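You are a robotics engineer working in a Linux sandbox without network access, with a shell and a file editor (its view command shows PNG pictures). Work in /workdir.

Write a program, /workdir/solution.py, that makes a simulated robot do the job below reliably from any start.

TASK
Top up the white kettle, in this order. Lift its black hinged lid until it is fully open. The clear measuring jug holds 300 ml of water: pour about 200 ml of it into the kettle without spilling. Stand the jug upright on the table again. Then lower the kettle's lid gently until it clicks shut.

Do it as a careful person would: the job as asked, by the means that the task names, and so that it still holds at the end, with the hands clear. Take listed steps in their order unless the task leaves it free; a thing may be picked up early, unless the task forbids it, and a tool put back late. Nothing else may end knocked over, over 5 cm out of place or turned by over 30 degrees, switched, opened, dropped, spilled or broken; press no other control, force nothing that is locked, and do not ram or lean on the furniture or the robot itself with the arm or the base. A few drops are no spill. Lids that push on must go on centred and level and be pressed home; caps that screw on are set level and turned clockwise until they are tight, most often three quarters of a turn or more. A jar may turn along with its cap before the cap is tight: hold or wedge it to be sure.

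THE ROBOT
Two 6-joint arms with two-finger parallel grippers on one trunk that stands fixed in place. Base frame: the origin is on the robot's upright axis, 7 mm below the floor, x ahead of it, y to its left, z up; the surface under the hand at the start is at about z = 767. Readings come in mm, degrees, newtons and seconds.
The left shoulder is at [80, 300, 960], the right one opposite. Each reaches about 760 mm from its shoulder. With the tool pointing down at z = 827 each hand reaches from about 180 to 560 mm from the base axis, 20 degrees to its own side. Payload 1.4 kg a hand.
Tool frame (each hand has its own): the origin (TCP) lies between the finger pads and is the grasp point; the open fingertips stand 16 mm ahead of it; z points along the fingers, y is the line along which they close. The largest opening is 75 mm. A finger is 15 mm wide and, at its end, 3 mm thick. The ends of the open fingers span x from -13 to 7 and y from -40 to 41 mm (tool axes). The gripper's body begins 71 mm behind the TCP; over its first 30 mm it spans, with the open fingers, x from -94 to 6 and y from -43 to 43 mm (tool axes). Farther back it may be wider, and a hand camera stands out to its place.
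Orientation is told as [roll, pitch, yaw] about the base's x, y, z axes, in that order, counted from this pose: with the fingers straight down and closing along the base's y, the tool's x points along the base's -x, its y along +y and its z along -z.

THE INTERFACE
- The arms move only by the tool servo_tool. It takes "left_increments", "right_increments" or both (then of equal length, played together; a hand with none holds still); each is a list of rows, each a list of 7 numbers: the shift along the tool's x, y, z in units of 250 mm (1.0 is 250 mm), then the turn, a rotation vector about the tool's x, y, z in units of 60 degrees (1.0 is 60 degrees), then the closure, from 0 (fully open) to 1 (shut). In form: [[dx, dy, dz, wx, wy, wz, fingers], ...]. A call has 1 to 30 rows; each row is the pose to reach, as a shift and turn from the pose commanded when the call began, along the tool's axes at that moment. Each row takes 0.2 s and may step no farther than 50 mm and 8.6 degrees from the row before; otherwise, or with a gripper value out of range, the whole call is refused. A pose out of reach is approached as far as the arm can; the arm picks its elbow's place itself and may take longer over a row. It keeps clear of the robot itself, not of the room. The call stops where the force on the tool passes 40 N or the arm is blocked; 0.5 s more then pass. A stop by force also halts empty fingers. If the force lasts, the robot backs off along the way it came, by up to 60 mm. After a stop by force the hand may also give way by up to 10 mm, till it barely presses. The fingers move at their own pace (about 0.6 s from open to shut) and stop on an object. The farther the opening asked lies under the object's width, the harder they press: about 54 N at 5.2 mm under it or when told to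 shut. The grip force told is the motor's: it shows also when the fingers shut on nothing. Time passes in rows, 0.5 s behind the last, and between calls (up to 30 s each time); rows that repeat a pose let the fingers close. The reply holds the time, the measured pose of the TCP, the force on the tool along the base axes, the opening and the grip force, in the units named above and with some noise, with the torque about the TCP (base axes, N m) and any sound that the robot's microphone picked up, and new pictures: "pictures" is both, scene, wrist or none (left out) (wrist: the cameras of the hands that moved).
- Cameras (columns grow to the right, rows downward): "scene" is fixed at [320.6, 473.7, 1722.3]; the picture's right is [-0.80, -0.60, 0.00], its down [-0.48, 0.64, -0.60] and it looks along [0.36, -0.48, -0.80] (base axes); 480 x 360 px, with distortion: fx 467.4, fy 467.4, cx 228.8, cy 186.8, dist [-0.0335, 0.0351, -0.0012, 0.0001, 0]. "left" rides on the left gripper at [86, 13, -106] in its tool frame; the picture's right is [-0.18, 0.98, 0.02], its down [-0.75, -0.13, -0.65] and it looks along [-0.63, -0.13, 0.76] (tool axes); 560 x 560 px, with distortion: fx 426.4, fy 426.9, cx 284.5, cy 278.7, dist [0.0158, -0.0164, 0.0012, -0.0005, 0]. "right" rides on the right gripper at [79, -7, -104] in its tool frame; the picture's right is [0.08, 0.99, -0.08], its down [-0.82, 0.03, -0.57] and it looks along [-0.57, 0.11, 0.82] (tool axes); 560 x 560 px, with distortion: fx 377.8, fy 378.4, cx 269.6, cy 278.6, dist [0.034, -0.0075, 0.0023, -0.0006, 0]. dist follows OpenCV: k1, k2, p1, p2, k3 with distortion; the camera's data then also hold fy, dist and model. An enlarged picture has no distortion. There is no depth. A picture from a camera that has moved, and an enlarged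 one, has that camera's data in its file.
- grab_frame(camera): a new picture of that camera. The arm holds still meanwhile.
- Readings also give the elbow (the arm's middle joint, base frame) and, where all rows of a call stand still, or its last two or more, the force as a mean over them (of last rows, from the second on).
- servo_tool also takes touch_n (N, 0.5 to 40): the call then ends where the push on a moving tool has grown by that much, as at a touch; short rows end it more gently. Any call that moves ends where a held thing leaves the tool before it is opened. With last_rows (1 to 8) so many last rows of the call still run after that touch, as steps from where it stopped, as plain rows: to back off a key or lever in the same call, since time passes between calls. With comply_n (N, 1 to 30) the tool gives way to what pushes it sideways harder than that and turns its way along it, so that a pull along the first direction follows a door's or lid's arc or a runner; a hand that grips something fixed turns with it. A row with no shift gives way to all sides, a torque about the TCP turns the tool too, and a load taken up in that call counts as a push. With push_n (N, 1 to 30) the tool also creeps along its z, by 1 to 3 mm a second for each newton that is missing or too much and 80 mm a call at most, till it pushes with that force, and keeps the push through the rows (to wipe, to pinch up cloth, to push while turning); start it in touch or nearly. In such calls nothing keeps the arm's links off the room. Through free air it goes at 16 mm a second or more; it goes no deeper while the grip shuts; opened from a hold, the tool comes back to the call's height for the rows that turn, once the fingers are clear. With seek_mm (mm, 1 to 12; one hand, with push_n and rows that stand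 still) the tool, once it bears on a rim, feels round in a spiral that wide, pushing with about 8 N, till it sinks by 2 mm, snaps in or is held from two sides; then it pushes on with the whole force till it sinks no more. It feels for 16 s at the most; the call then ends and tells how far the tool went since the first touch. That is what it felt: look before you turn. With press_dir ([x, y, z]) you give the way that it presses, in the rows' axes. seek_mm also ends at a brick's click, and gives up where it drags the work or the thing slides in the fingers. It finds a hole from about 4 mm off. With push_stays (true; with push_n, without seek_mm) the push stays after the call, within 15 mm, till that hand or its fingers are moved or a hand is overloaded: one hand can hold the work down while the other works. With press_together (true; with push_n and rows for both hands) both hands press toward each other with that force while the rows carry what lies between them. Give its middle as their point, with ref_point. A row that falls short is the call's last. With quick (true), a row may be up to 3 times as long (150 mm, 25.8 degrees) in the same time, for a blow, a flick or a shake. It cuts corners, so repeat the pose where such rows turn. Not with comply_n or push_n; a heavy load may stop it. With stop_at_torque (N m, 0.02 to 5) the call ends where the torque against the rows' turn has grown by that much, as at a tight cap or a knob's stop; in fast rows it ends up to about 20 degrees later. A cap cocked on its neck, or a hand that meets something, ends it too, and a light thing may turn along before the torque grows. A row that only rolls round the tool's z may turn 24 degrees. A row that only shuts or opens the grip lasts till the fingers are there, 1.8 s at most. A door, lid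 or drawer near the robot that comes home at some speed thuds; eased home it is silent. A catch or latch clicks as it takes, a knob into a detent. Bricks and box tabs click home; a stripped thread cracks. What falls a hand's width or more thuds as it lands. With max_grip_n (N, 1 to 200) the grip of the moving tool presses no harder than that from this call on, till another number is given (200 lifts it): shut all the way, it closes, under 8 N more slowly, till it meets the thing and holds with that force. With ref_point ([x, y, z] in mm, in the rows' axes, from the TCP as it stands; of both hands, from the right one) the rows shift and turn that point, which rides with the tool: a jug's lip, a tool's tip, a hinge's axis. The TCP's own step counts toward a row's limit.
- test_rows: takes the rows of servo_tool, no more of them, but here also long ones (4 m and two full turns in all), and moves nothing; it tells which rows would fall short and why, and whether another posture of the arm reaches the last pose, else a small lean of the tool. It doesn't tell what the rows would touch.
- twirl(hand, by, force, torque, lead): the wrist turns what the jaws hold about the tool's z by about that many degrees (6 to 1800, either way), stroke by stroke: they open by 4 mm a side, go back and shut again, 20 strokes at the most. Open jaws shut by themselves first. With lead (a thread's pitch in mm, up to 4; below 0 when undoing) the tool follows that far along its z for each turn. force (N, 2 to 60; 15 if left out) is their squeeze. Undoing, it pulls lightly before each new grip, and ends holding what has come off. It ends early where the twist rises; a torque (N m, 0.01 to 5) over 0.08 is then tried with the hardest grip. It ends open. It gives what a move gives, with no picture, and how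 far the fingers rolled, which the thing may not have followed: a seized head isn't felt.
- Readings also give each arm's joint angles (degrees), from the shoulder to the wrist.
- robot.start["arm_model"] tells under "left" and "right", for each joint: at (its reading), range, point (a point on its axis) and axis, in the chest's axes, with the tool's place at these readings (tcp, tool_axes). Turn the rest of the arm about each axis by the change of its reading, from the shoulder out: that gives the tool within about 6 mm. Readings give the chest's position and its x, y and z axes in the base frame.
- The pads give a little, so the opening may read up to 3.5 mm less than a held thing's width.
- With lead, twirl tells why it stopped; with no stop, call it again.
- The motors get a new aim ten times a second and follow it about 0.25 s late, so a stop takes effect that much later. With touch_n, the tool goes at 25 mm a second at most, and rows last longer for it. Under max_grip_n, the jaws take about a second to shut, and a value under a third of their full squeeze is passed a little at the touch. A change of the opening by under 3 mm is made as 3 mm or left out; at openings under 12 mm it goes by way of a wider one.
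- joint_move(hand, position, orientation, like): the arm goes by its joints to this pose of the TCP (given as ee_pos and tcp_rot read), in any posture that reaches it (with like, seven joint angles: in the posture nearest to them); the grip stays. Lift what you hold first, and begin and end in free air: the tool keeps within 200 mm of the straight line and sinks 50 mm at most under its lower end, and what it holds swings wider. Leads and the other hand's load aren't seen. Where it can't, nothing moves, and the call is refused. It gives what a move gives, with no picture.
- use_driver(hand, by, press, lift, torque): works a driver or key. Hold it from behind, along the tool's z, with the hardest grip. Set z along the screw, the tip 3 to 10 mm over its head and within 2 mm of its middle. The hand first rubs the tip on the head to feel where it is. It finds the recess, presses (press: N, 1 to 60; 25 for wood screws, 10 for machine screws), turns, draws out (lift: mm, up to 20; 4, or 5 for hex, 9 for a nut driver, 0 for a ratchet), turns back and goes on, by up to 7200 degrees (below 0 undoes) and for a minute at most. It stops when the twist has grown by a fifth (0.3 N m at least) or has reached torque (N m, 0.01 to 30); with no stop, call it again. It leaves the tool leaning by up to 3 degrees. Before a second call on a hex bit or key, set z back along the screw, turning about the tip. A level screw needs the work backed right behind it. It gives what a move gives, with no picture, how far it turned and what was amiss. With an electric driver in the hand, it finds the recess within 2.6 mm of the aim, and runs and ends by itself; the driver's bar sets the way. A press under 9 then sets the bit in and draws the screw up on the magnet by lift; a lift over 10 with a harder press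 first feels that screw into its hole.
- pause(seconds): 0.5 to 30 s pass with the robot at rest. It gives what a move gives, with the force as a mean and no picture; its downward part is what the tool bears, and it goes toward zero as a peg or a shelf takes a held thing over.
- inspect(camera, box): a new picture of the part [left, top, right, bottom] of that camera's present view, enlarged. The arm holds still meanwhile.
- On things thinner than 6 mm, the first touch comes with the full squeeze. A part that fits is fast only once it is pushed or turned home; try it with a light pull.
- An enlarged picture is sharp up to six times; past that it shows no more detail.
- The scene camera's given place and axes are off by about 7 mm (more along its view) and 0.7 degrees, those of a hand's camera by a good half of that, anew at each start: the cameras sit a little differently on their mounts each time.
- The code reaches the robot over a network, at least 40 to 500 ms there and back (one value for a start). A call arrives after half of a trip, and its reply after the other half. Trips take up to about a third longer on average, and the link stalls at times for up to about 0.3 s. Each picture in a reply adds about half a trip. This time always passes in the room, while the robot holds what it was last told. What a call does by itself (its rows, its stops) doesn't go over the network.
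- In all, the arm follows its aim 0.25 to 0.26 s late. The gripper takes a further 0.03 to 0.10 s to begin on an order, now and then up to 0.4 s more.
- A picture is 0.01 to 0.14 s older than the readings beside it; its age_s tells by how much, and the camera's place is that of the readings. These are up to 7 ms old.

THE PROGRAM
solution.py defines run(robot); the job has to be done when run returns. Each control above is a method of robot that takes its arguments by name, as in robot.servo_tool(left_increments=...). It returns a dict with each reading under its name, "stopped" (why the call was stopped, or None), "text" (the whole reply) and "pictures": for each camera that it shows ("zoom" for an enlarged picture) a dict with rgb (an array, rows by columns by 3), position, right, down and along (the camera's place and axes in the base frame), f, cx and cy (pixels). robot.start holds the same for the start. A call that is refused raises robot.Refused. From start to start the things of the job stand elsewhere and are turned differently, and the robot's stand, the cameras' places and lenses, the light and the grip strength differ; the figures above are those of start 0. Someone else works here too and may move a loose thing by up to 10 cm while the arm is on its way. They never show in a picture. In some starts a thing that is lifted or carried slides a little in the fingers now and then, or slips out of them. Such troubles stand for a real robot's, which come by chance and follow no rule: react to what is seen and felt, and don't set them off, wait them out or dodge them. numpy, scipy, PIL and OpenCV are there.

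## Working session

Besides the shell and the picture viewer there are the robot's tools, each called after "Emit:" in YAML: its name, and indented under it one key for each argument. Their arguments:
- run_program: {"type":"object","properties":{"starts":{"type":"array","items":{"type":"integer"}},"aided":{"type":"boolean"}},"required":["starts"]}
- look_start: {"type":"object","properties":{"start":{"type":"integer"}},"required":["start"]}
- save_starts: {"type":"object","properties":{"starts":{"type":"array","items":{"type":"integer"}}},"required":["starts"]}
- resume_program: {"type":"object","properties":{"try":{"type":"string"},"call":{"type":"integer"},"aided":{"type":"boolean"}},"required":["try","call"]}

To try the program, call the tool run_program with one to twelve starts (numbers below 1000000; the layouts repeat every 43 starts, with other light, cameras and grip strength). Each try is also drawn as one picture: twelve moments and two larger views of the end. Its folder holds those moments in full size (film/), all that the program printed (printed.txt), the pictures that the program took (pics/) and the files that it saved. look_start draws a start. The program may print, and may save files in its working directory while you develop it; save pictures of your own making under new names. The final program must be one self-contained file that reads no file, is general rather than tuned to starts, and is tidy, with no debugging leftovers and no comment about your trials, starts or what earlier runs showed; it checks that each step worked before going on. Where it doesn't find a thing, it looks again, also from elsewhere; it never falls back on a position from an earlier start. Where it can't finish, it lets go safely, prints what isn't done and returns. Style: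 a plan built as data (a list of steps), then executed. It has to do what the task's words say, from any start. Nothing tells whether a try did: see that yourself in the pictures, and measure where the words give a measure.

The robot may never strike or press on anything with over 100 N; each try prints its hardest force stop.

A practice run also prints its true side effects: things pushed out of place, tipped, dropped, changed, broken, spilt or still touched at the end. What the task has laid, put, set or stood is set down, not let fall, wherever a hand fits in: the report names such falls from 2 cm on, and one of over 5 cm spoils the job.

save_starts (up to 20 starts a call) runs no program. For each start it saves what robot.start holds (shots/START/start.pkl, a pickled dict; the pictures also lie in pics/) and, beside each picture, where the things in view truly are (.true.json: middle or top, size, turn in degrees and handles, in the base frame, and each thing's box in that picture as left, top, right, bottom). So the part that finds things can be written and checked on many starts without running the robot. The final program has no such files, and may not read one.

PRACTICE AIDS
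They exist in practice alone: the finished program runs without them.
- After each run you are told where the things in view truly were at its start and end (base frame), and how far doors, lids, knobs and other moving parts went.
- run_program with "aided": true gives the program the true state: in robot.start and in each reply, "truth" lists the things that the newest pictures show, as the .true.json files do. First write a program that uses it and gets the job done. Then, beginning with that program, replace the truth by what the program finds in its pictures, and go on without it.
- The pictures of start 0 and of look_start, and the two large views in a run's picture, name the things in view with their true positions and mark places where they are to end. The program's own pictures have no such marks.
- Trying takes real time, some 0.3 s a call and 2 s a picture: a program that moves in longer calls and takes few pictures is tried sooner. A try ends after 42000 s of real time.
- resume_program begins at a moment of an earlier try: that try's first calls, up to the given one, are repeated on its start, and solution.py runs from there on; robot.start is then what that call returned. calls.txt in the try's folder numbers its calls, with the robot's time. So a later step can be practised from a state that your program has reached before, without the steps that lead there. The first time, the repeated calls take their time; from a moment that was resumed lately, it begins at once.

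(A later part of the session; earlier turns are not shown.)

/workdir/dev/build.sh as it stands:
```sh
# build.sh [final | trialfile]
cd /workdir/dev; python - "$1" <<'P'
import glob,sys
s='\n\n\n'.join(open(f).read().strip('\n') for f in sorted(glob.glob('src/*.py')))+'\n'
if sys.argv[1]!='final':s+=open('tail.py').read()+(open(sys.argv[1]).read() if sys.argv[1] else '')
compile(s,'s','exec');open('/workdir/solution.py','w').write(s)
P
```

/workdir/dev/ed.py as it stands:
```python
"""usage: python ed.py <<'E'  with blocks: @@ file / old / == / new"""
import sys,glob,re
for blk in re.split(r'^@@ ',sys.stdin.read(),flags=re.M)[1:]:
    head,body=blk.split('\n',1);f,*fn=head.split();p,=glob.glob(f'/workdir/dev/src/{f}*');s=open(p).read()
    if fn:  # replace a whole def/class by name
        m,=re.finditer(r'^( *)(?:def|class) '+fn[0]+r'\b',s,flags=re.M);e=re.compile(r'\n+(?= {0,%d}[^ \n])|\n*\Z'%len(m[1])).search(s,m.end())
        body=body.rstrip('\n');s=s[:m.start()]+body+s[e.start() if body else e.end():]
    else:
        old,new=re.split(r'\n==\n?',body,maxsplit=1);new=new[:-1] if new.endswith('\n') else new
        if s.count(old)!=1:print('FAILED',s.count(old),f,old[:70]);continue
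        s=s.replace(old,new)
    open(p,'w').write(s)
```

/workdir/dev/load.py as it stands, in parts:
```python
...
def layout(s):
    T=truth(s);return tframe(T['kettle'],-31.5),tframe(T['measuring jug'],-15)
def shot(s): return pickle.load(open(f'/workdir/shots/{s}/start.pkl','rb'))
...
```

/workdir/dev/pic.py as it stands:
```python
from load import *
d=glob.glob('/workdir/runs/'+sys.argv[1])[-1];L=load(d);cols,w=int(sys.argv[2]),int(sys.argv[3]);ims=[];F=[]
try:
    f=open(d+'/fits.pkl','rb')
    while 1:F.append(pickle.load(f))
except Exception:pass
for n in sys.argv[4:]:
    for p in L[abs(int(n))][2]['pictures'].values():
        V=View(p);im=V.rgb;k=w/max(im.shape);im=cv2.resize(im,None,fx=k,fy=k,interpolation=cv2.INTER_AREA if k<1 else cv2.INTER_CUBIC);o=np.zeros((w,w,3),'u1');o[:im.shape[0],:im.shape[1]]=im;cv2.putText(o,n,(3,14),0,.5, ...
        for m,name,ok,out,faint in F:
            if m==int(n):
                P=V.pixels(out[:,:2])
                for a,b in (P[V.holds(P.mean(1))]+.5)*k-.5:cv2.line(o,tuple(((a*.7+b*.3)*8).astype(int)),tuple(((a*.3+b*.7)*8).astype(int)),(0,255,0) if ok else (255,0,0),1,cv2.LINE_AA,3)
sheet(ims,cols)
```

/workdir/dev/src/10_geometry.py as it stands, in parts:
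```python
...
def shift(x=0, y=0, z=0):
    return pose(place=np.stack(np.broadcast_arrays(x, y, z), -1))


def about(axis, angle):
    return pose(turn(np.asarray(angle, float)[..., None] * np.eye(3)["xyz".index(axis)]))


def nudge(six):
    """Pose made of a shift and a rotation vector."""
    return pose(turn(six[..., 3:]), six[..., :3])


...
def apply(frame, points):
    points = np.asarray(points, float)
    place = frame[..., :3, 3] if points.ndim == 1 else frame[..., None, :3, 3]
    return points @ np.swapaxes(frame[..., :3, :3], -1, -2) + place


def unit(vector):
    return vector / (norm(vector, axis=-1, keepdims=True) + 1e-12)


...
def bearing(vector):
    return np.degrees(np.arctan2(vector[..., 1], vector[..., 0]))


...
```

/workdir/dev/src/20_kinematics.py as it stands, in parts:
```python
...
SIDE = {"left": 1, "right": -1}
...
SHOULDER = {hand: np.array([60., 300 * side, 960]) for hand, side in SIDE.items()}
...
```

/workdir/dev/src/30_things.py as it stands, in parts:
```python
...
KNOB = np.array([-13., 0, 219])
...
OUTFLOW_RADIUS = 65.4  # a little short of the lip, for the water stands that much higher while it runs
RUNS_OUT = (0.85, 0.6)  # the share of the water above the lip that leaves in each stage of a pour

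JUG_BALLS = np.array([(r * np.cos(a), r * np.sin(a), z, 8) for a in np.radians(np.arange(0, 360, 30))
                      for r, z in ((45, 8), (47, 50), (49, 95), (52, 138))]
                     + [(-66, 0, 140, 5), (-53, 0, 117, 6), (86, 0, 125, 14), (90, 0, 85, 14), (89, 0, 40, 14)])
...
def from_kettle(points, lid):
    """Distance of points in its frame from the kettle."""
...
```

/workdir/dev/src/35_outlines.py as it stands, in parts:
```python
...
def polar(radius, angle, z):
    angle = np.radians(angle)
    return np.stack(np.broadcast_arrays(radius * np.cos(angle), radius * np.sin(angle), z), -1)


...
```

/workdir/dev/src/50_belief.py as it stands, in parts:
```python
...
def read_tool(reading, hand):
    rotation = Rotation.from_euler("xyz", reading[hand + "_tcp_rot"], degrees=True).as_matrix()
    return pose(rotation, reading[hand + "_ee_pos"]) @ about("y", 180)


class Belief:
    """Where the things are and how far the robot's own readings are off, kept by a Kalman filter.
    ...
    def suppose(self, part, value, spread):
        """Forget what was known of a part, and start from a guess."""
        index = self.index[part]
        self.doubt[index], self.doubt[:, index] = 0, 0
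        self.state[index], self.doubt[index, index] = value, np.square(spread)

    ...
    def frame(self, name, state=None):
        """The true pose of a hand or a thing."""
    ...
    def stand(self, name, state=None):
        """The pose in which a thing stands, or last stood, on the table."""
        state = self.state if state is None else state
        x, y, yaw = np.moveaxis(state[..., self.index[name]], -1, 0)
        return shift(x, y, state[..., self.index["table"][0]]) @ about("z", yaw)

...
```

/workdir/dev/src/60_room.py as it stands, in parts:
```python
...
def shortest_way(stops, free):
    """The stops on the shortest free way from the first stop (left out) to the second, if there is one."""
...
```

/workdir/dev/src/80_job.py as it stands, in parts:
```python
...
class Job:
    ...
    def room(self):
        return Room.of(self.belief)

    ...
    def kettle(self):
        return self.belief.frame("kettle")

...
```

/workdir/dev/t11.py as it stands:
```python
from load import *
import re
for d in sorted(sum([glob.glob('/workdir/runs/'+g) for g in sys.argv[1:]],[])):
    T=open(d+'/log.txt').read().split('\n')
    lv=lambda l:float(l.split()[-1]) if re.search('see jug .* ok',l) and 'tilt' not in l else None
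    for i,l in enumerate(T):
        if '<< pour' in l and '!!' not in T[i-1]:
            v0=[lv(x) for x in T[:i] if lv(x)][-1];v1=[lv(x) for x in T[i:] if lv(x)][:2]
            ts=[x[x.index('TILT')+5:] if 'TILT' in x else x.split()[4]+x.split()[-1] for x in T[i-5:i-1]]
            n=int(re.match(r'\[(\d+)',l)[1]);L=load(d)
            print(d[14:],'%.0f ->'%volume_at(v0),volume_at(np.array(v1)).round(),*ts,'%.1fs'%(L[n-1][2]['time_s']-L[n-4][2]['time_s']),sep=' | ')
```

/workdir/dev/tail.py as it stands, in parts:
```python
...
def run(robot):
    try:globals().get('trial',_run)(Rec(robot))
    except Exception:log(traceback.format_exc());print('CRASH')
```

Emit:
run_program:
  starts: [8,12,16,19,20,22,23,25]
  aided: true

```text
start 8: the program ran to its end; ended at 118 s after 50 calls; force stops 0; side effects: jug is still touched; picture: runs/031_start8/film.png
truly, at the start (base frame, mm): kettle lid middle [516.0, 92.0, 959.0], turned to -0.0 degrees (shut 0.0, open 82.0); measuring jug middle [597.0, -263.0, 833.0], turned 63.0 degrees; kettle middle [513.0, 120.0, 858.0], turned 97.0 degrees; tea table top top [619.0, -614.0, 760.0], turned -6.0 degrees; kettle switch middle [606.0, 156.0, 782.0], turned to -0.0 degrees (shut 0.0, open 14.0); microfibre cloth middle [524.0, -565.0, 763.0], its own corners [[378.0, -379.0, 764.0], [342.0, -701.0, 765.0], [662.0, -743.0, 763.0], [698.0, -422.0, 763.0]], 100% lying open; kettle base middle [741.0, 186.0, 772.0], turned -37.0 degrees; spray bottle middle [829.0, -197.0, 904.0], turned -141.0 degrees
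truly, at the end (base frame, mm): kettle lid middle [510.0, 142.0, 1016.0], turned to 82.0 degrees (shut 0.0, open 82.0); measuring jug middle [597.0, -262.0, 870.0], turned 63.0 degrees; kettle middle [513.0, 120.0, 858.0], turned 97.0 degrees; tea table top top [619.0, -614.0, 760.0], turned -6.0 degrees; spray bottle middle [829.0, -197.0, 904.0], turned -141.0 degrees; spray bottle trigger middle [859.0, -173.0, 1000.0], turned to -0.0 degrees (shut 0.0, open 20.0); microfibre cloth middle [524.0, -565.0, 763.0], its own corners [[378.0, -379.0, 764.0], [342.0, -701.0, 765.0], [662.0, -743.0, 763.0], [698.0, -422.0, 763.0]], 100% lying open; kettle switch middle [606.0, 156.0, 782.0], turned to 0.0 degrees (shut 0.0, open 14.0)
truly, parts that move: kettle lid turns from 0 (shut) to 82 (open) degrees: -0 at the start, -0 to 82 on the way, 82 at the end; kettle switch turns from 0 (shut) to 14 (open) degrees: -0 at the start, -0 to -0 on the way, 0 at the end; spray bottle trigger turns from 0 (shut) to 20 (open) degrees: -0 at the start, -0 to -0 on the way, -0 at the end
CRASH

start 12: the program ran to its end; ended at 84 s after 33 calls; force stops 0; side effects: none; picture: runs/031_start12/film.png
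truly, at the start (base frame, mm): kettle lid middle [519.0, 106.0, 959.0], turned to -0.0 degrees (shut 0.0, open 82.0); measuring jug middle [444.0, -88.0, 833.0], turned -50.0 degrees; kettle middle [537.0, 84.0, 858.0], turned -51.0 degrees; spray bottle middle [591.0, -262.0, 895.0], turned -83.0 degrees; spray bottle trigger middle [587.0, -226.0, 984.0], turned to -0.0 degrees (shut 0.0, open 20.0); microfibre cloth middle [265.0, -443.0, 763.0], its own corners [[263.0, -206.0, 764.0], [38.0, -438.0, 765.0], [265.0, -668.0, 763.0], [490.0, -436.0, 763.0]], 100% lying open; sponge middle [574.0, -538.0, 777.0]; kettle switch middle [476.0, 5.0, 782.0], turned to -0.0 degrees (shut 0.0, open 14.0)
truly, at the end (base frame, mm): kettle lid middle [552.0, 65.0, 1017.0], turned to 82.0 degrees (shut 0.0, open 82.0); measuring jug middle [444.0, -88.0, 833.0], turned -50.0 degrees; kettle middle [538.0, 81.0, 858.0], turned -49.0 degrees; spray bottle trigger middle [587.0, -226.0, 984.0], turned to -0.0 degrees (shut 0.0, open 20.0)
truly, parts that move: kettle lid turns from 0 (shut) to 82 (open) degrees: -0 at the start, -0 to 82 on the way, 82 at the end; spray bottle trigger turns from 0 (shut) to 20 (open) degrees: -0 at the start, -0 to -0 on the way, -0 at the end; kettle switch turns from 0 (shut) to 14 (open) degrees: -0 at the start, -0 to -0 on the way, 0 at the end
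CRASH

start 16: the program ran to its end; ended at 159 s after 70 calls; force stops 0; side effects: kettle was pushed out of place; jug is still touched; picture: runs/031_start16/film.png
truly, at the start (base frame, mm): kettle lid middle [578.0, 100.0, 961.0], turned to -0.0 degrees (shut 0.0, open 82.0); measuring jug middle [372.0, -88.0, 835.0], turned 31.0 degrees; kettle middle [556.0, 118.0, 860.0], turned 142.0 degrees; spray bottle middle [543.0, -352.0, 895.0], turned -135.0 degrees; spray bottle trigger middle [568.0, -326.0, 984.0], turned to -0.0 degrees (shut 0.0, open 20.0); kettle switch middle [597.0, 209.0, 784.0], turned to -0.0 degrees (shut 0.0, open 14.0); microfibre cloth middle [245.0, -533.0, 765.0], its own corners [[228.0, -297.0, 766.0], [17.0, -543.0, 767.0], [258.0, -758.0, 766.0], [469.0, -513.0, 765.0]], 100% lying open
truly, at the end (base frame, mm): kettle lid middle [603.0, 154.0, 1019.0], turned to 82.0 degrees (shut 0.0, open 82.0); measuring jug middle [379.0, -83.0, 876.0], turned 26.0 degrees; kettle middle [594.0, 134.0, 860.0], turned 65.0 degrees; tea table top top [295.0, -628.0, 762.0], turned -40.0 degrees; spray bottle trigger middle [568.0, -326.0, 984.0], turned to -0.0 degrees (shut 0.0, open 20.0); spray bottle middle [543.0, -352.0, 895.0], turned -135.0 degrees; kettle switch middle [692.0, 115.0, 784.0], turned to 0.0 degrees (shut 0.0, open 14.0); kettle base middle [763.0, 16.0, 774.0], turned -111.0 degrees
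truly, parts that move: kettle lid turns from 0 (shut) to 82 (open) degrees: -0 at the start, -0 to 82 on the way, 82 at the end; spray bottle trigger turns from 0 (shut) to 20 (open) degrees: -0 at the start, -0 to -0 on the way, -0 at the end; kettle switch turns from 0 (shut) to 14 (open) degrees: -0 at the start, -0 to -0 on the way, 0 at the end
CRASH

start 19: the program ran to its end; ended at 107 s after 48 calls; force stops 0; side effects: jug is still touched; picture: runs/031_start19/film.png
truly, at the start (base frame, mm): kettle lid middle [447.0, 107.0, 957.0], turned to -0.0 degrees (shut 0.0, open 82.0); measuring jug middle [586.0, -176.0, 831.0], turned 88.0 degrees; kettle middle [474.0, 114.0, 856.0], turned 15.0 degrees; microfibre cloth middle [532.0, -552.0, 761.0], its own corners [[387.0, -364.0, 762.0], [348.0, -685.0, 763.0], [668.0, -731.0, 761.0], [707.0, -410.0, 761.0]], 100% lying open; kettle switch middle [522.0, 26.0, 780.0], turned to -0.0 degrees (shut 0.0, open 14.0)
truly, at the end (base frame, mm): kettle lid middle [495.0, 120.0, 1015.0], turned to 82.0 degrees (shut 0.0, open 82.0); measuring jug middle [591.0, -174.0, 867.0], turned 95.0 degrees; kettle middle [474.0, 114.0, 856.0], turned 15.0 degrees; tea table top top [626.0, -602.0, 758.0], turned -7.0 degrees; kettle switch middle [522.0, 26.0, 780.0], turned to 0.0 degrees (shut 0.0, open 14.0); spray bottle middle [897.0, -250.0, 898.0], turned -118.0 degrees; kettle base middle [801.0, 143.0, 770.0], turned -117.0 degrees; microfibre cloth middle [532.0, -552.0, 761.0], its own corners [[387.0, -364.0, 762.0], [348.0, -685.0, 763.0], [668.0, -731.0, 761.0], [707.0, -410.0, 761.0]], 100% lying open
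truly, parts that move: kettle lid turns from 0 (shut) to 82 (open) degrees: -0 at the start, -0 to 82 on the way, 82 at the end; kettle switch turns from 0 (shut) to 14 (open) degrees: -0 at the start, -0 to -0 on the way, 0 at the end
CRASH

start 20: the program ran to its end; ended at 101 s after 49 calls; force stops 0; side effects: jug is still touched; picture: runs/031_start20/film.png
truly, at the start (base frame, mm): kettle lid middle [479.0, 139.0, 951.0], turned to -0.0 degrees (shut 0.0, open 82.0); measuring jug middle [557.0, -86.0, 824.0], turned 95.0 degrees; kettle middle [476.0, 167.0, 850.0], turned 96.0 degrees; tea table top top [738.0, -535.0, 752.0], turned -2.0 degrees; kettle switch middle [570.0, 201.0, 774.0], turned to -0.0 degrees (shut 0.0, open 14.0); microfibre cloth middle [640.0, -493.0, 755.0], its own corners [[479.0, -320.0, 756.0], [468.0, -643.0, 757.0], [791.0, -660.0, 755.0], [802.0, -337.0, 755.0]], 100% lying open; kettle base middle [693.0, 260.0, 763.0], turned -100.0 degrees; spray bottle middle [768.0, -89.0, 881.0], turned -82.0 degrees
truly, at the end (base frame, mm): kettle lid middle [473.0, 189.0, 1008.0], turned to 82.0 degrees (shut 0.0, open 82.0); measuring jug middle [559.0, -87.0, 860.0], turned 93.0 degrees; kettle middle [476.0, 167.0, 850.0], turned 97.0 degrees; tea table top top [738.0, -535.0, 752.0], turned -2.0 degrees; spray bottle middle [768.0, -89.0, 881.0], turned -82.0 degrees; spray bottle trigger middle [763.0, -54.0, 968.0], turned to -0.0 degrees (shut 0.0, open 20.0); kettle switch middle [570.0, 202.0, 774.0], turned to 0.0 degrees (shut 0.0, open 14.0); microfibre cloth middle [640.0, -493.0, 755.0], its own corners [[479.0, -320.0, 756.0], [468.0, -643.0, 757.0], [791.0, -660.0, 755.0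], [802.0, -337.0, 755.0]], 100% lying open
truly, parts that move: kettle lid turns from 0 (shut) to 82 (open) degrees: -0 at the start, -0 to 82 on the way, 82 at the end; kettle switch turns from 0 (shut) to 14 (open) degrees: -0 at the start, -0 to -0 on the way, 0 at the end; spray bottle trigger turns from 0 (shut) to 20 (open) degrees: -0 at the start, -0 to -0 on the way, -0 at the end
CRASH

start 22: the program ran to its end; ended at 102 s after 50 calls; force stops 0; side effects: jug is still touched; picture: runs/031_start22/film.png
truly, at the start (base frame, mm): kettle lid middle [513.0, 107.0, 958.0], turned to -0.0 degrees (shut 0.0, open 82.0); measuring jug middle [537.0, -182.0, 832.0], turned 38.0 degrees; kettle middle [529.0, 130.0, 858.0], turned 56.0 degrees; tea table top top [863.0, -594.0, 760.0], turned 6.0 degrees; kettle switch middle [622.0, 96.0, 782.0], turned to -0.0 degrees (shut 0.0, open 14.0); kettle base middle [753.0, 201.0, 771.0], turned -59.0 degrees
truly, at the end (base frame, mm): kettle lid middle [541.0, 149.0, 1016.0], turned to 82.0 degrees (shut 0.0, open 82.0); measuring jug middle [534.0, -182.0, 875.0], turned 40.0 degrees; kettle middle [529.0, 130.0, 858.0], turned 56.0 degrees; tea table top top [863.0, -594.0, 760.0], turned 6.0 degrees; spray bottle middle [868.0, -183.0, 902.0], turned -91.0 degrees; spray bottle trigger middle [869.0, -144.0, 998.0], turned to -0.0 degrees (shut 0.0, open 20.0); kettle switch middle [622.0, 96.0, 782.0], turned to 0.0 degrees (shut 0.0, open 14.0); microfibre cloth middle [760.0, -565.0, 763.0], its own corners [[578.0, -414.0, 763.0], [610.0, -736.0, 765.0], [932.0, -710.0, 763.0], [900.0, -388.0, 763.0]], 100% lying open
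truly, parts that move: kettle lid turns from 0 (shut) to 82 (open) degrees: -0 at the start, -0 to 82 on the way, 82 at the end; kettle switch turns from 0 (shut) to 14 (open) degrees: -0 at the start, -0 to -0 on the way, 0 at the end; spray bottle trigger turns from 0 (shut) to 20 (open) degrees: -0 at the start, -0 to -0 on the way, -0 at the end
CRASH

start 23: the program ran to its end; ended at 133 s after 56 calls; force stops 0; side effects: jug is still touched; picture: runs/031_start23/film.png
truly, at the start (base frame, mm): kettle lid middle [585.0, -83.0, 951.0], turned to -0.0 degrees (shut 0.0, open 82.0); measuring jug middle [330.0, -286.0, 824.0], turned 157.0 degrees; kettle middle [599.0, -59.0, 850.0], turned 62.0 degrees; spray bottle trigger middle [553.0, -529.0, 967.0], turned to -0.0 degrees (shut 0.0, open 20.0); spray bottle middle [531.0, -556.0, 881.0], turned -130.0 degrees; kettle base middle [729.0, -241.0, 763.0], turned -167.0 degrees
truly, at the end (base frame, mm): kettle lid middle [609.0, -39.0, 1008.0], turned to 82.0 degrees (shut 0.0, open 82.0); measuring jug middle [333.0, -294.0, 866.0], turned 164.0 degrees; kettle middle [599.0, -59.0, 850.0], turned 62.0 degrees; tea table top top [165.0, -809.0, 752.0], turned -46.0 degrees; spray bottle trigger middle [553.0, -529.0, 967.0], turned to -0.0 degrees (shut 0.0, open 20.0); spray bottle middle [531.0, -556.0, 881.0], turned -130.0 degrees; kettle base middle [729.0, -241.0, 763.0], turned -167.0 degrees; kettle switch middle [696.0, -83.0, 774.0], turned to 0.0 degrees (shut 0.0, open 14.0)
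truly, parts that move: kettle lid turns from 0 (shut) to 82 (open) degrees: -0 at the start, -0 to 82 on the way, 82 at the end; spray bottle trigger turns from 0 (shut) to 20 (open) degrees: -0 at the start, -0 to -0 on the way, -0 at the end; kettle switch turns from 0 (shut) to 14 (open) degrees: -0 at the start, -0 to -0 on the way, 0 at the end
CRASH

start 25: the program ran to its end; ended at 98 s after 48 calls; force stops 0; side effects: jug is still touched; picture: runs/031_start25/film.png
truly, at the start (base frame, mm): kettle lid middle [451.0, 45.0, 959.0], turned to -0.0 degrees (shut 0.0, open 82.0); measuring jug middle [616.0, -165.0, 833.0], turned 94.0 degrees; kettle middle [478.0, 53.0, 859.0], turned 17.0 degrees; tea table top top [745.0, -564.0, 761.0], turned -1.0 degrees; kettle switch middle [529.0, -32.0, 783.0], turned to -0.0 degrees (shut 0.0, open 14.0); kettle base middle [702.0, 224.0, 772.0], turned -107.0 degrees; microfibre cloth middle [646.0, -522.0, 764.0], its own corners [[486.0, -349.0, 764.0], [475.0, -672.0, 766.0], [798.0, -689.0, 764.0], [808.0, -365.0, 764.0]], 100% lying open; spray bottle middle [814.0, -198.0, 894.0], turned -109.0 degrees
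truly, at the end (base frame, mm): kettle lid middle [499.0, 60.0, 1017.0], turned to 82.0 degrees (shut 0.0, open 82.0); measuring jug middle [614.0, -167.0, 869.0], turned 96.0 degrees; kettle middle [478.0, 53.0, 859.0], turned 17.0 degrees; kettle switch middle [530.0, -32.0, 783.0], turned to 0.0 degrees (shut 0.0, open 14.0); spray bottle middle [814.0, -198.0, 894.0], turned -109.0 degrees; spray bottle trigger middle [826.0, -164.0, 983.0], turned to -0.0 degrees (shut 0.0, open 20.0); kettle base middle [702.0, 224.0, 772.0], turned -107.0 degrees; microfibre cloth middle [646.0, -522.0, 764.0], its own corners [[486.0, -349.0, 764.0], [475.0, -672.0, 766.0], [798.0, -689.0, 764.0], [808.0, -365.0, 764.0]], 100% lying open
truly, parts that move: kettle lid turns from 0 (shut) to 82 (open) degrees: -0 at the start, -0 to 82 on the way, 82 at the end; kettle switch turns from 0 (shut) to 14 (open) degrees: -0 at the start, -0 to -0 on the way, 0 at the end; spray bottle trigger turns from 0 (shut) to 20 (open) degrees: -0 at the start, -0 to -0 on the way, -0 at the end
CRASH
```

```bash
cd /workdir/dev && tail -n 9 ../runs/031_start8/log.txt | cut -c1-170; tail -n 12 ../runs/031_start12/log.txt | cut -c1-170
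```

```text
    way = self.room.route(self.arm.hand, self.arm.joints, joints, max(self.arm.gap, gap or 0))
  File "solution.py", line 887, in route
    if spare.min() > 3 and free(straight).all():
                           ~~~~^^^^^^^^^^
  File "solution.py", line 879, in free
    wanted = np.minimum((least + 0.15 * norm(tools[:, None, :3, 3] - ends[:, :3, 3], axis=-1)).min(1), roomy)
                                                                                                       ^^^^^
NameError: cannot access free variable 'roomy' where it is not associated with a value in enclosing scope. Did you mean: 'Room'?

    try:return f(s,*a,**k)
               ~^^^^^^^^^^
  File "solution.py", line 1487, in bring_jug
    ways = [Way(as_it_stands, None, None), *shifting_ways(room, pours, self.free_places())]
           ^^^^^^^^^^^^^^^^^^^^^^^^^^^^^^^^^^^^^^^^^^^^^^^^^^^^^^^^^^^^^^^^^^^^^^^^^^^^^^^^
  File "solution.py", line 1040, in shifting_ways
    ahead = (serve + apart + SHIFTING_COST * (apart > 0)).min(1) + norm(jugs[:, :3, 3] - room.jug[:3, 3], axis=1) / 200
            ~~~~~~~~~~~~~~~~~~~~~~~~~~~~~~~~~~~~~~~~~~~~~~~~~^^^
    return umr_minimum(a, axis, None, out, keepdims, initial, where)
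ValueError: zero-size array to reduction operation minimum which has no identity
```

```bash
cd /workdir/dev && python ed.py <<'E'
@@ 60
        def free(joints):
==
        def free(joints, roomy):
@@ 60
free(straight).all()
==
free(straight, 25).all()
@@ 60
            way = shortest_way(np.vstack([start, end, stops[(spare > 6) & free(stops)][:count]]), free)
==
            stops = np.vstack([start, end, stops[(spare > 6) & free(stops, roomy)][:count]])
            way = shortest_way(stops, lambda joints: free(joints, roomy))
@@ 62
    free = from_kettle(apply(inv(room.kettle) @ jugs, JUG_BALLS[:, :3]), room.lid).min(1) > 35
==
    clear = from_kettle(apply(inv(room.kettle) @ jugs, JUG_BALLS[:, :3]), room.lid).min(1)
    free = clear > min(35, clear[(place == 0) & (yaw == 0)][0] - 3)
@@ 90
(Setback, robot.Refused)
==
(Setback, robot.Refused, ValueError)
E
cat > smoke.py <<'E'
# offline dry run: ideal robot, ideal eyes.  smoke.py SCATTER seeds...
import load as M,io,contextlib,traceback
from load import *
M.FRICTION=np.zeros(6);M.STIFFNESS=np.full(6,1e15)
class Fake:
    class Refused(Exception):pass
    def __init__(s,st):s.start=st;s.T={h:read_tool(st,h) for h in SIDE};s.n=0;s.picks=0;s.sp=99
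    def servo_tool(s,**k):
        (key,rows),=k.items();h=key.split('_')[0];rows=np.array(rows);assert len(rows)<=30;P=s.T[h]@nudge(rows[:,:6]*[250,250,250,60,60,60]);s.T[h]=T=P[-1];s.n+=1
        g=max(75*(1-rows[-1,6]),22 if norm(apply(inv(s.B.frame('kettle')),T[:3,3])-KNOB)<20 else 6)
        return {h+'_ee_pos':T[:3,3],h+'_tcp_rot':Rotation.from_matrix((T@about('y',180))[:3,:3]).as_euler('xyz',degrees=True),h+'_finger_gap':g,'stopped':None,'heard':'click'}
class E:
    def __init__(s,r,B):s.r,s.B=r,B;r.B=B
    def search(s,n,c):
        if n not in s.B.found:F=s.r.F[n];s.B.suppose(n,[*F[:2,3],bearing(F[:3,0])],1);s.B.suppose('table',F[2,3],1);s.B.found.add(n)
        return True
    def from_hand(s,h,n):i=s.B.index[h+' offset'];s.B.doubt[i,i]*=.1;return True
    def bare_table(s,c,p):return (norm(p[:,:2],axis=1)>400)&(s.r.g.random(len(p))<.8)
    def __getattr__(s,k):return lambda *a,**k:True
M.Eyes=E;tj=Belief.took_jug
def took(s,h):R.picks+=1;tj(s,h)
Belief.took_jug=took;sc=float(sys.argv[1]);ok=[]
for s in map(int,sys.argv[2:]):
    R=Fake(shot(s%43));R.g=g=np.random.default_rng(s);K,J=layout(s%43);z=g.normal(0,3)
    while 1:
        d=g.normal(0,4,(2,2));d[g.integers(2)]+=polar(g.uniform(.3,1)*sc,g.uniform(0,360),0)[:2];R.F={n:shift(*v,z)@F@about('z',g.normal(0,1+sc/8)) for n,F,v in zip(('kettle','jug'),(K,J),d)}
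        if from_kettle(apply(inv(R.F['kettle'])@R.F['jug'],JUG_BALLS[:,:3]),0).min()>18:break
    o=io.StringIO()
    with contextlib.redirect_stdout(o):
        try:run(R)
        except Exception:print(traceback.format_exc()[-300:])
    t=o.getvalue().strip().split('\n')
    if len(t)>1:print(s,s%43,d.round().ravel(),t[0][:80],'|',t[-1][:28])
    else:ok.append(R.picks)
print('clean',len(ok),'picks',np.bincount(ok))
E
(python smoke.py 0 $(seq 0 21) 2>&1 & python smoke.py 0 $(seq 22 42) 2>&1; wait) | grep -v Warn; python pic.py 031_start12 1 480 33
```

```text
clean 21 picks [ 0 11 10]
clean 22 picks [ 0  7 15]
```

View /workdir/dev/a.png

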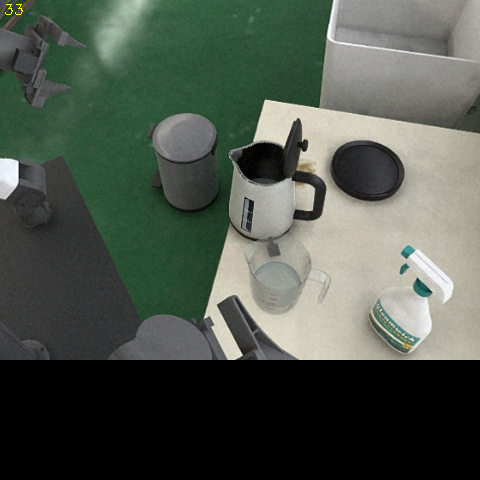

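```bash
cd /workdir/dev && python ed.py <<'E'
@@ 80 free_places
    def free_places(self):
        """Where the jug stands, and bare places close by or toward the robot and the kettle."""
        jug = self.belief.stand("jug")[:3, 3]
        goals = np.array([*SHOULDER.values(), self.kettle[:3, 3], self.kettle[:3, 3] - (250, 0, 0)])
        farther = np.multiply.outer([110, 175, 240], unit((goals - jug) * (1, 1, 0))).reshape(-1, 3)
        places = jug + np.vstack([polar(50, np.arange(0, 360, 45), 0), farther])
        return np.vstack([jug, places[self.eyes.bare_table("scene", places)]])
E
bash build.sh; (python smoke.py 100 $(seq 43 85) 2>&1 & python smoke.py 100 $(seq 86 128) 2>&1; wait) | grep -v Warn
```

```text
86 0 [-1.  3. 69. 68.] pour, and stand the jug: no arm reaches the jug | Not done: pour, and stand th
126 40 [  0.   9. -91. -24.] pour, and stand the jug: no arm reaches the table | Not done: pour, and stand th
clean 41 picks [ 0 17 24]
clean 43 picks [ 0 21 22]
```

Emit:
run_program:
  starts: [8,12,16,19,23]
  aided: true

```text
start 8: the program ran to its end; ended at 302 s after 144 calls; force stops 0; side effects: none; picture: runs/032_start8/film.png
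truly, at the start (base frame, mm): kettle lid middle [516.0, 92.0, 959.0], turned to -0.0 degrees (shut 0.0, open 82.0); measuring jug middle [597.0, -263.0, 833.0], turned 63.0 degrees; kettle middle [513.0, 120.0, 858.0], turned 97.0 degrees; tea table top top [619.0, -614.0, 760.0], turned -6.0 degrees; kettle switch middle [606.0, 156.0, 782.0], turned to -0.0 degrees (shut 0.0, open 14.0); microfibre cloth middle [524.0, -565.0, 763.0], its own corners [[378.0, -379.0, 764.0], [342.0, -701.0, 765.0], [662.0, -743.0, 763.0], [698.0, -422.0, 763.0]], 100% lying open; kettle base middle [741.0, 186.0, 772.0], turned -37.0 degrees; spray bottle middle [829.0, -197.0, 904.0], turned -141.0 degrees
truly, at the end (base frame, mm): kettle lid middle [517.0, 97.0, 959.0], turned to -0.0 degrees (shut 0.0, open 82.0); measuring jug middle [614.0, -291.0, 833.0], turned -27.0 degrees; kettle middle [514.0, 125.0, 858.0], turned 98.0 degrees; tea table top top [619.0, -614.0, 760.0], turned -6.0 degrees
truly, parts that move: kettle lid turns from 0 (shut) to 82 (open) degrees: -0 at the start, -0 to 82 on the way, -0 at the end; kettle switch turns from 0 (shut) to 14 (open) degrees: -0 at the start, -0 to -0 on the way, 0 at the end; spray bottle trigger turns from 0 (shut) to 20 (open) degrees: -0 at the start, -0 to -0 on the way, -0 at the end
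Done: poured 189 of 285 ml.

start 12: the program ran to its end; ended at 305 s after 138 calls; force stops 0; side effects: none; picture: runs/032_start12/film.png
truly, at the start (base frame, mm): kettle lid middle [519.0, 106.0, 959.0], turned to -0.0 degrees (shut 0.0, open 82.0); measuring jug middle [444.0, -88.0, 833.0], turned -50.0 degrees; kettle middle [537.0, 84.0, 858.0], turned -51.0 degrees; spray bottle middle [591.0, -262.0, 895.0], turned -83.0 degrees; spray bottle trigger middle [587.0, -226.0, 984.0], turned to -0.0 degrees (shut 0.0, open 20.0); microfibre cloth middle [265.0, -443.0, 763.0], its own corners [[263.0, -206.0, 764.0], [38.0, -438.0, 765.0], [265.0, -668.0, 763.0], [490.0, -436.0, 763.0]], 100% lying open; sponge middle [574.0, -538.0, 777.0]; kettle switch middle [476.0, 5.0, 782.0], turned to -0.0 degrees (shut 0.0, open 14.0)
truly, at the end (base frame, mm): kettle lid middle [519.0, 104.0, 959.0], turned to -0.0 degrees (shut 0.0, open 82.0); measuring jug middle [398.0, -83.0, 833.0], turned -11.0 degrees; kettle middle [537.0, 82.0, 858.0], turned -50.0 degrees; spray bottle trigger middle [587.0, -226.0, 984.0], turned to -0.0 degrees (shut 0.0, open 20.0); microfibre cloth middle [265.0, -443.0, 763.0], its own corners [[263.0, -206.0, 764.0], [38.0, -438.0, 765.0], [265.0, -668.0, 763.0], [490.0, -436.0, 763.0]], 100% lying open
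truly, parts that move: kettle lid turns from 0 (shut) to 82 (open) degrees: -0 at the start, -0 to 82 on the way, -0 at the end; spray bottle trigger turns from 0 (shut) to 20 (open) degrees: -0 at the start, -0 to -0 on the way, -0 at the end; kettle switch turns from 0 (shut) to 14 (open) degrees: -0 at the start, -0 to -0 on the way, 0 at the end
Done: poured 196 of 284 ml.

start 16: the program ran to its end; ended at 328 s after 153 calls; force stops 0; side effects: none; picture: runs/032_start16/film.png
truly, at the start (base frame, mm): kettle lid middle [578.0, 100.0, 961.0], turned to -0.0 degrees (shut 0.0, open 82.0); measuring jug middle [372.0, -88.0, 835.0], turned 31.0 degrees; kettle middle [556.0, 118.0, 860.0], turned 142.0 degrees; spray bottle middle [543.0, -352.0, 895.0], turned -135.0 degrees; spray bottle trigger middle [568.0, -326.0, 984.0], turned to -0.0 degrees (shut 0.0, open 20.0); kettle switch middle [597.0, 209.0, 784.0], turned to -0.0 degrees (shut 0.0, open 14.0); microfibre cloth middle [245.0, -533.0, 765.0], its own corners [[228.0, -297.0, 766.0], [17.0, -543.0, 767.0], [258.0, -758.0, 766.0], [469.0, -513.0, 765.0]], 100% lying open
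truly, at the end (base frame, mm): kettle lid middle [578.0, 108.0, 961.0], turned to -0.0 degrees (shut 0.0, open 82.0); measuring jug middle [376.0, -88.0, 835.0], turned 31.0 degrees; kettle middle [557.0, 127.0, 860.0], turned 139.0 degrees; tea table top top [295.0, -628.0, 762.0], turned -40.0 degrees; spray bottle trigger middle [568.0, -326.0, 984.0], turned to -0.0 degrees (shut 0.0, open 20.0)
truly, parts that move: kettle lid turns from 0 (shut) to 82 (open) degrees: -0 at the start, -0 to 82 on the way, -0 at the end; spray bottle trigger turns from 0 (shut) to 20 (open) degrees: -0 at the start, -0 to -0 on the way, -0 at the end; kettle switch turns from 0 (shut) to 14 (open) degrees: -0 at the start, -0 to -0 on the way, 0 at the end
Done: poured 209 of 302 ml.

start 19: the program ran to its end; ended at 240 s after 114 calls; force stops 0; side effects: none; picture: runs/032_start19/film.png
truly, at the start (base frame, mm): kettle lid middle [447.0, 107.0, 957.0], turned to -0.0 degrees (shut 0.0, open 82.0); measuring jug middle [586.0, -176.0, 831.0], turned 88.0 degrees; kettle middle [474.0, 114.0, 856.0], turned 15.0 degrees; microfibre cloth middle [532.0, -552.0, 761.0], its own corners [[387.0, -364.0, 762.0], [348.0, -685.0, 763.0], [668.0, -731.0, 761.0], [707.0, -410.0, 761.0]], 100% lying open; kettle switch middle [522.0, 26.0, 780.0], turned to -0.0 degrees (shut 0.0, open 14.0)
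truly, at the end (base frame, mm): kettle lid middle [447.0, 107.0, 957.0], turned to -0.0 degrees (shut 0.0, open 82.0); measuring jug middle [591.0, -177.0, 831.0], turned 89.0 degrees; kettle middle [474.0, 114.0, 856.0], turned 15.0 degrees
truly, parts that move: kettle lid turns from 0 (shut) to 82 (open) degrees: -0 at the start, -0 to 82 on the way, -0 at the end; kettle switch turns from 0 (shut) to 14 (open) degrees: -0 at the start, -0 to -0 on the way, 0 at the end
Done: poured 190 of 289 ml.

start 23: the program ran to its end; ended at 281 s after 123 calls; force stops 0; side effects: none; picture: runs/032_start23/film.png
truly, at the start (base frame, mm): kettle lid middle [585.0, -83.0, 951.0], turned to -0.0 degrees (shut 0.0, open 82.0); measuring jug middle [330.0, -286.0, 824.0], turned 157.0 degrees; kettle middle [599.0, -59.0, 850.0], turned 62.0 degrees; spray bottle trigger middle [553.0, -529.0, 967.0], turned to -0.0 degrees (shut 0.0, open 20.0); spray bottle middle [531.0, -556.0, 881.0], turned -130.0 degrees; kettle base middle [729.0, -241.0, 763.0], turned -167.0 degrees
truly, at the end (base frame, mm): kettle lid middle [586.0, -83.0, 951.0], turned to -0.0 degrees (shut 0.0, open 82.0); measuring jug middle [332.0, -287.0, 824.0], turned 157.0 degrees; kettle middle [599.0, -58.0, 850.0], turned 62.0 degrees; tea table top top [165.0, -809.0, 752.0], turned -46.0 degrees; spray bottle trigger middle [553.0, -529.0, 967.0], turned to -0.0 degrees (shut 0.0, open 20.0)
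truly, parts that move: kettle lid turns from 0 (shut) to 82 (open) degrees: -0 at the start, -0 to 82 on the way, -0 at the end; spray bottle trigger turns from 0 (shut) to 20 (open) degrees: -0 at the start, -0 to -0 on the way, -0 at the end; kettle switch turns from 0 (shut) to 14 (open) degrees: -0 at the start, -0 to -0 on the way, 0 at the end
Done: poured 187 of 295 ml.
```

```bash
cd /workdir/dev && python t11.py '032*'; sed -i 's/RUNS_OUT = (0.85, 0.6)/RUNS_OUT = (0.83, 0.58)/' src/30_things.py; bash build.sh
```

```text
032_start12 | 283 -> | [91. 87.] | 71.8 71 | ok71.6 | ok71.6 | 73.9 74 | 3.3s
032_start16 | 302 -> | [94. 94.] | 70.8 72 | ok70.7 | ok71.2 | 72.0 73 | 3.2s
032_start19 | 289 -> | [103. 100.] | 71.5 71 | ok71.2 | ok71.1 | 73.9 74 | 3.0s
032_start23 | 295 -> | [110. 108.] | 70.3 70 | ok70.3 | ok70.4 | 74.3 74 | 3.7s
032_start8 | 285 -> | [98. 96.] | 72.3 72 | ok72.2 | ok72.4 | 73.1 73 | 3.1s
```

Emit:
run_program:
  starts: [26,28,30,35,36,37,39,41]
  aided: true

```text
start 26: the program ran to its end; ended at 362 s after 172 calls; force stops 0; side effects: none; picture: runs/033_start26/film.png
truly, at the start (base frame, mm): kettle lid middle [538.0, 192.0, 955.0], turned to -0.0 degrees (shut 0.0, open 82.0); measuring jug middle [538.0, -176.0, 829.0], turned 179.0 degrees; kettle middle [530.0, 166.0, 854.0], turned -107.0 degrees; tea table top top [691.0, -516.0, 756.0], turned -2.0 degrees; kettle switch middle [430.0, 170.0, 778.0], turned to -0.0 degrees (shut 0.0, open 14.0); microfibre cloth middle [593.0, -474.0, 759.0], its own corners [[433.0, -300.0, 760.0], [421.0, -623.0, 761.0], [744.0, -641.0, 759.0], [755.0, -318.0, 759.0]], 100% lying open
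truly, at the end (base frame, mm): kettle lid middle [535.0, 191.0, 955.0], turned to -0.0 degrees (shut 0.0, open 82.0); measuring jug middle [554.0, -168.0, 829.0], turned 120.0 degrees; kettle middle [528.0, 164.0, 854.0], turned -105.0 degrees; tea table top top [691.0, -516.0, 756.0], turned -2.0 degrees
truly, parts that move: kettle lid turns from 0 (shut) to 82 (open) degrees: -0 at the start, -0 to 82 on the way, -0 at the end; kettle switch turns from 0 (shut) to 14 (open) degrees: -0 at the start, -0 to -0 on the way, 0 at the end; spray bottle trigger turns from 0 (shut) to 20 (open) degrees: -0 at the start, -0 to -0 on the way, -0 at the end
lift the lid: the lid's catch didn't give
Done: poured 192 of 292 ml.

start 28: the program ran to its end; ended at 322 s after 144 calls; force stops 0; side effects: none; picture: runs/033_start28/film.png
truly, at the start (base frame, mm): kettle lid middle [486.0, 267.0, 960.0], turned to -0.0 degrees (shut 0.0, open 82.0); measuring jug middle [577.0, -20.0, 833.0], turned 93.0 degrees; kettle middle [467.0, 247.0, 859.0], turned -133.0 degrees; kettle switch middle [380.0, 296.0, 783.0], turned to -0.0 degrees (shut 0.0, open 14.0); microfibre cloth middle [683.0, -387.0, 764.0], its own corners [[508.0, -228.0, 765.0], [526.0, -551.0, 766.0], [848.0, -539.0, 764.0], [831.0, -216.0, 764.0]], 100% lying open; kettle base middle [710.0, 369.0, 772.0], turned -141.0 degrees
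truly, at the end (base frame, mm): kettle lid middle [484.0, 255.0, 960.0], turned to -0.0 degrees (shut 0.0, open 82.0); measuring jug middle [582.0, -21.0, 833.0], turned 95.0 degrees; kettle middle [463.0, 236.0, 859.0], turned -135.0 degrees; kettle switch middle [378.0, 288.0, 783.0], turned to 0.0 degrees (shut 0.0, open 14.0)
truly, parts that move: kettle lid turns from 0 (shut) to 82 (open) degrees: -0 at the start, -0 to 82 on the way, -0 at the end; kettle switch turns from 0 (shut) to 14 (open) degrees: -0 at the start, -0 to -0 on the way, 0 at the end; spray bottle trigger turns from 0 (shut) to 20 (open) degrees: -0 at the start, -0 to -0 on the way, -0 at the end
Done: poured 204 of 282 ml.

start 30: the program ran to its end; ended at 295 s after 143 calls; force stops 0; side effects: none; picture: runs/033_start30/film.png
truly, at the start (base frame, mm): kettle lid middle [525.0, 139.0, 949.0], turned to -0.0 degrees (shut 0.0, open 82.0); measuring jug middle [544.0, -230.0, 823.0], turned 141.0 degrees; kettle middle [527.0, 167.0, 848.0], turned 88.0 degrees; tea table top top [805.0, -640.0, 750.0], turned 1.0 degrees; kettle switch middle [624.0, 188.0, 772.0], turned to -0.0 degrees (shut 0.0, open 14.0); kettle base middle [778.0, 169.0, 762.0], turned -132.0 degrees; microfibre cloth middle [704.0, -603.0, 753.0], its own corners [[535.0, -438.0, 754.0], [541.0, -761.0, 755.0], [864.0, -762.0, 753.0], [858.0, -438.0, 753.0]], 100% lying open
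truly, at the end (base frame, mm): kettle lid middle [530.0, 144.0, 949.0], turned to -0.0 degrees (shut 0.0, open 82.0); measuring jug middle [516.0, -205.0, 823.0], turned 146.0 degrees; kettle middle [531.0, 172.0, 848.0], turned 90.0 degrees; tea table top top [805.0, -640.0, 750.0], turned 1.0 degrees
truly, parts that move: kettle lid turns from 0 (shut) to 82 (open) degrees: -0 at the start, -0 to 82 on the way, -0 at the end; kettle switch turns from 0 (shut) to 14 (open) degrees: -0 at the start, -0 to -0 on the way, 0 at the end
Done: poured 189 of 288 ml.

start 35: the program ran to its end; ended at 347 s after 175 calls; force stops 0; side effects: none; picture: runs/033_start35/film.png
truly, at the start (base frame, mm): kettle lid middle [659.0, -273.0, 968.0], turned to -0.0 degrees (shut 0.0, open 82.0); measuring jug middle [486.0, -598.0, 842.0], turned 158.0 degrees; kettle middle [634.0, -287.0, 867.0], turned -149.0 degrees; kettle switch middle [564.0, -217.0, 791.0], turned to -0.0 degrees (shut 0.0, open 14.0)
truly, at the end (base frame, mm): kettle lid middle [662.0, -278.0, 968.0], turned to -0.0 degrees (shut 0.0, open 82.0); measuring jug middle [509.0, -589.0, 842.0], turned 79.0 degrees; kettle middle [638.0, -293.0, 867.0], turned -146.0 degrees
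truly, parts that move: kettle lid turns from 0 (shut) to 82 (open) degrees: -0 at the start, -0 to 82 on the way, -0 at the end; kettle switch turns from 0 (shut) to 14 (open) degrees: -0 at the start, -0 to -0 on the way, 0 at the end; spray bottle trigger turns from 0 (shut) to 20 (open) degrees: -0 at the start, -0 to -0 on the way, -0 at the end
Done: poured 205 of 286 ml.

start 36: the program ran to its end; ended at 233 s after 122 calls; force stops 0; side effects: none; picture: runs/033_start36/film.png
truly, at the start (base frame, mm): kettle lid middle [510.0, 14.0, 968.0], turned to -0.0 degrees (shut 0.0, open 82.0); measuring jug middle [486.0, -257.0, 842.0], turned 163.0 degrees; kettle middle [511.0, 42.0, 867.0], turned 89.0 degrees; tea table top top [729.0, -576.0, 769.0], turned -2.0 degrees; kettle switch middle [608.0, 65.0, 791.0], turned to -0.0 degrees (shut 0.0, open 14.0); microfibre cloth middle [631.0, -533.0, 772.0], its own corners [[473.0, -357.0, 773.0], [458.0, -680.0, 774.0], [780.0, -702.0, 772.0], [795.0, -379.0, 772.0]], 100% lying open; kettle base middle [810.0, 217.0, 781.0], turned -96.0 degrees
truly, at the end (base frame, mm): kettle lid middle [513.0, 17.0, 968.0], turned to -0.0 degrees (shut 0.0, open 82.0); measuring jug middle [488.0, -259.0, 842.0], turned 163.0 degrees; kettle middle [513.0, 45.0, 867.0], turned 91.0 degrees; tea table top top [729.0, -576.0, 769.0], turned -2.0 degrees
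truly, parts that move: kettle lid turns from 0 (shut) to 82 (open) degrees: -0 at the start, -0 to 82 on the way, -0 at the end; kettle switch turns from 0 (shut) to 14 (open) degrees: -0 at the start, -0 to -0 on the way, 0 at the end; spray bottle trigger turns from 0 (shut) to 20 (open) degrees: -0 at the start, -0 to -0 on the way, -0 at the end
Done: poured 207 of 288 ml.

start 37: the program ran to its end; ended at 321 s after 173 calls; force stops 0; side effects: none; picture: runs/033_start37/film.png
truly, at the start (base frame, mm): kettle lid middle [539.0, 230.0, 960.0], turned to -0.0 degrees (shut 0.0, open 82.0); measuring jug middle [633.0, -135.0, 834.0], turned 165.0 degrees; kettle middle [527.0, 255.0, 859.0], turned 115.0 degrees; microfibre cloth middle [627.0, -472.0, 764.0], its own corners [[458.0, -307.0, 765.0], [464.0, -631.0, 766.0], [787.0, -631.0, 764.0], [781.0, -307.0, 764.0]], 100% lying open; kettle switch middle [604.0, 319.0, 783.0], turned to -0.0 degrees (shut 0.0, open 14.0)
truly, at the end (base frame, mm): kettle lid middle [539.0, 236.0, 960.0], turned to -0.0 degrees (shut 0.0, open 82.0); measuring jug middle [523.0, -22.0, 834.0], turned -135.0 degrees; kettle middle [528.0, 262.0, 859.0], turned 115.0 degrees
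truly, parts that move: kettle lid turns from 0 (shut) to 82 (open) degrees: -0 at the start, -0 to 82 on the way, -0 at the end; kettle switch turns from 0 (shut) to 14 (open) degrees: -0 at the start, -0 to -0 on the way, 0 at the end; spray bottle trigger turns from 0 (shut) to 20 (open) degrees: -0 at the start, -0 to -0 on the way, -0 at the end
Done: poured 218 of 309 ml.

start 39: the program ran to its end; ended at 311 s after 140 calls; force stops 0; side effects: none; picture: runs/033_start39/film.png
truly, at the start (base frame, mm): kettle lid middle [665.0, 266.0, 952.0], turned to -0.0 degrees (shut 0.0, open 82.0); measuring jug middle [617.0, -173.0, 826.0], turned -30.0 degrees; kettle middle [693.0, 264.0, 851.0], turned -3.0 degrees; tea table top top [748.0, -529.0, 753.0], turned -2.0 degrees; microfibre cloth middle [650.0, -487.0, 756.0], its own corners [[489.0, -313.0, 757.0], [478.0, -637.0, 758.0], [801.0, -654.0, 756.0], [812.0, -331.0, 756.0]], 100% lying open; kettle switch middle [711.0, 166.0, 775.0], turned to -0.0 degrees (shut 0.0, open 14.0)
truly, at the end (base frame, mm): kettle lid middle [670.0, 265.0, 952.0], turned to -0.0 degrees (shut 0.0, open 82.0); measuring jug middle [550.0, -85.0, 826.0], turned 50.0 degrees; kettle middle [698.0, 263.0, 851.0], turned -3.0 degrees; tea table top top [748.0, -529.0, 753.0], turned -2.0 degrees
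truly, parts that move: kettle lid turns from 0 (shut) to 82 (open) degrees: -0 at the start, -0 to 82 on the way, -0 at the end; kettle switch turns from 0 (shut) to 14 (open) degrees: -0 at the start, -0 to -0 on the way, 0 at the end; spray bottle trigger turns from 0 (shut) to 20 (open) degrees: -0 at the start, -0 to -0 on the way, -0 at the end
Done: poured 181 of 286 ml.

start 41: the program ran to its end; ended at 416 s after 200 calls; force stops 0; side effects: none; picture: runs/033_start41/film.png
truly, at the start (base frame, mm): kettle lid middle [584.0, 186.0, 952.0], turned to -0.0 degrees (shut 0.0, open 82.0); measuring jug middle [616.0, -148.0, 825.0], turned 48.0 degrees; kettle middle [556.0, 185.0, 851.0], turned -178.0 degrees; tea table top top [737.0, -496.0, 753.0], turned 3.0 degrees; kettle switch middle [528.0, 281.0, 775.0], turned to -0.0 degrees (shut 0.0, open 14.0); microfibre cloth middle [636.0, -462.0, 756.0], its own corners [[463.0, -301.0, 757.0], [477.0, -624.0, 758.0], [800.0, -617.0, 756.0], [786.0, -294.0, 756.0]], 100% lying open; kettle base middle [762.0, 294.0, 764.0], turned -61.0 degrees
truly, at the end (base frame, mm): kettle lid middle [576.0, 177.0, 952.0], turned to -0.0 degrees (shut 0.0, open 82.0); measuring jug middle [490.0, -38.0, 825.0], turned 29.0 degrees; kettle middle [548.0, 176.0, 851.0], turned -177.0 degrees; tea table top top [737.0, -496.0, 753.0], turned 3.0 degrees
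truly, parts that move: kettle lid turns from 0 (shut) to 82 (open) degrees: -0 at the start, -0 to 82 on the way, -0 at the end; kettle switch turns from 0 (shut) to 14 (open) degrees: -0 at the start, -0 to -0 on the way, 0 at the end; spray bottle trigger turns from 0 (shut) to 20 (open) degrees: -0 at the start, -0 to -0 on the way, -0 at the end
lower the lid: the check doesn't hold yet
Done: poured 253 of 305 ml.
```

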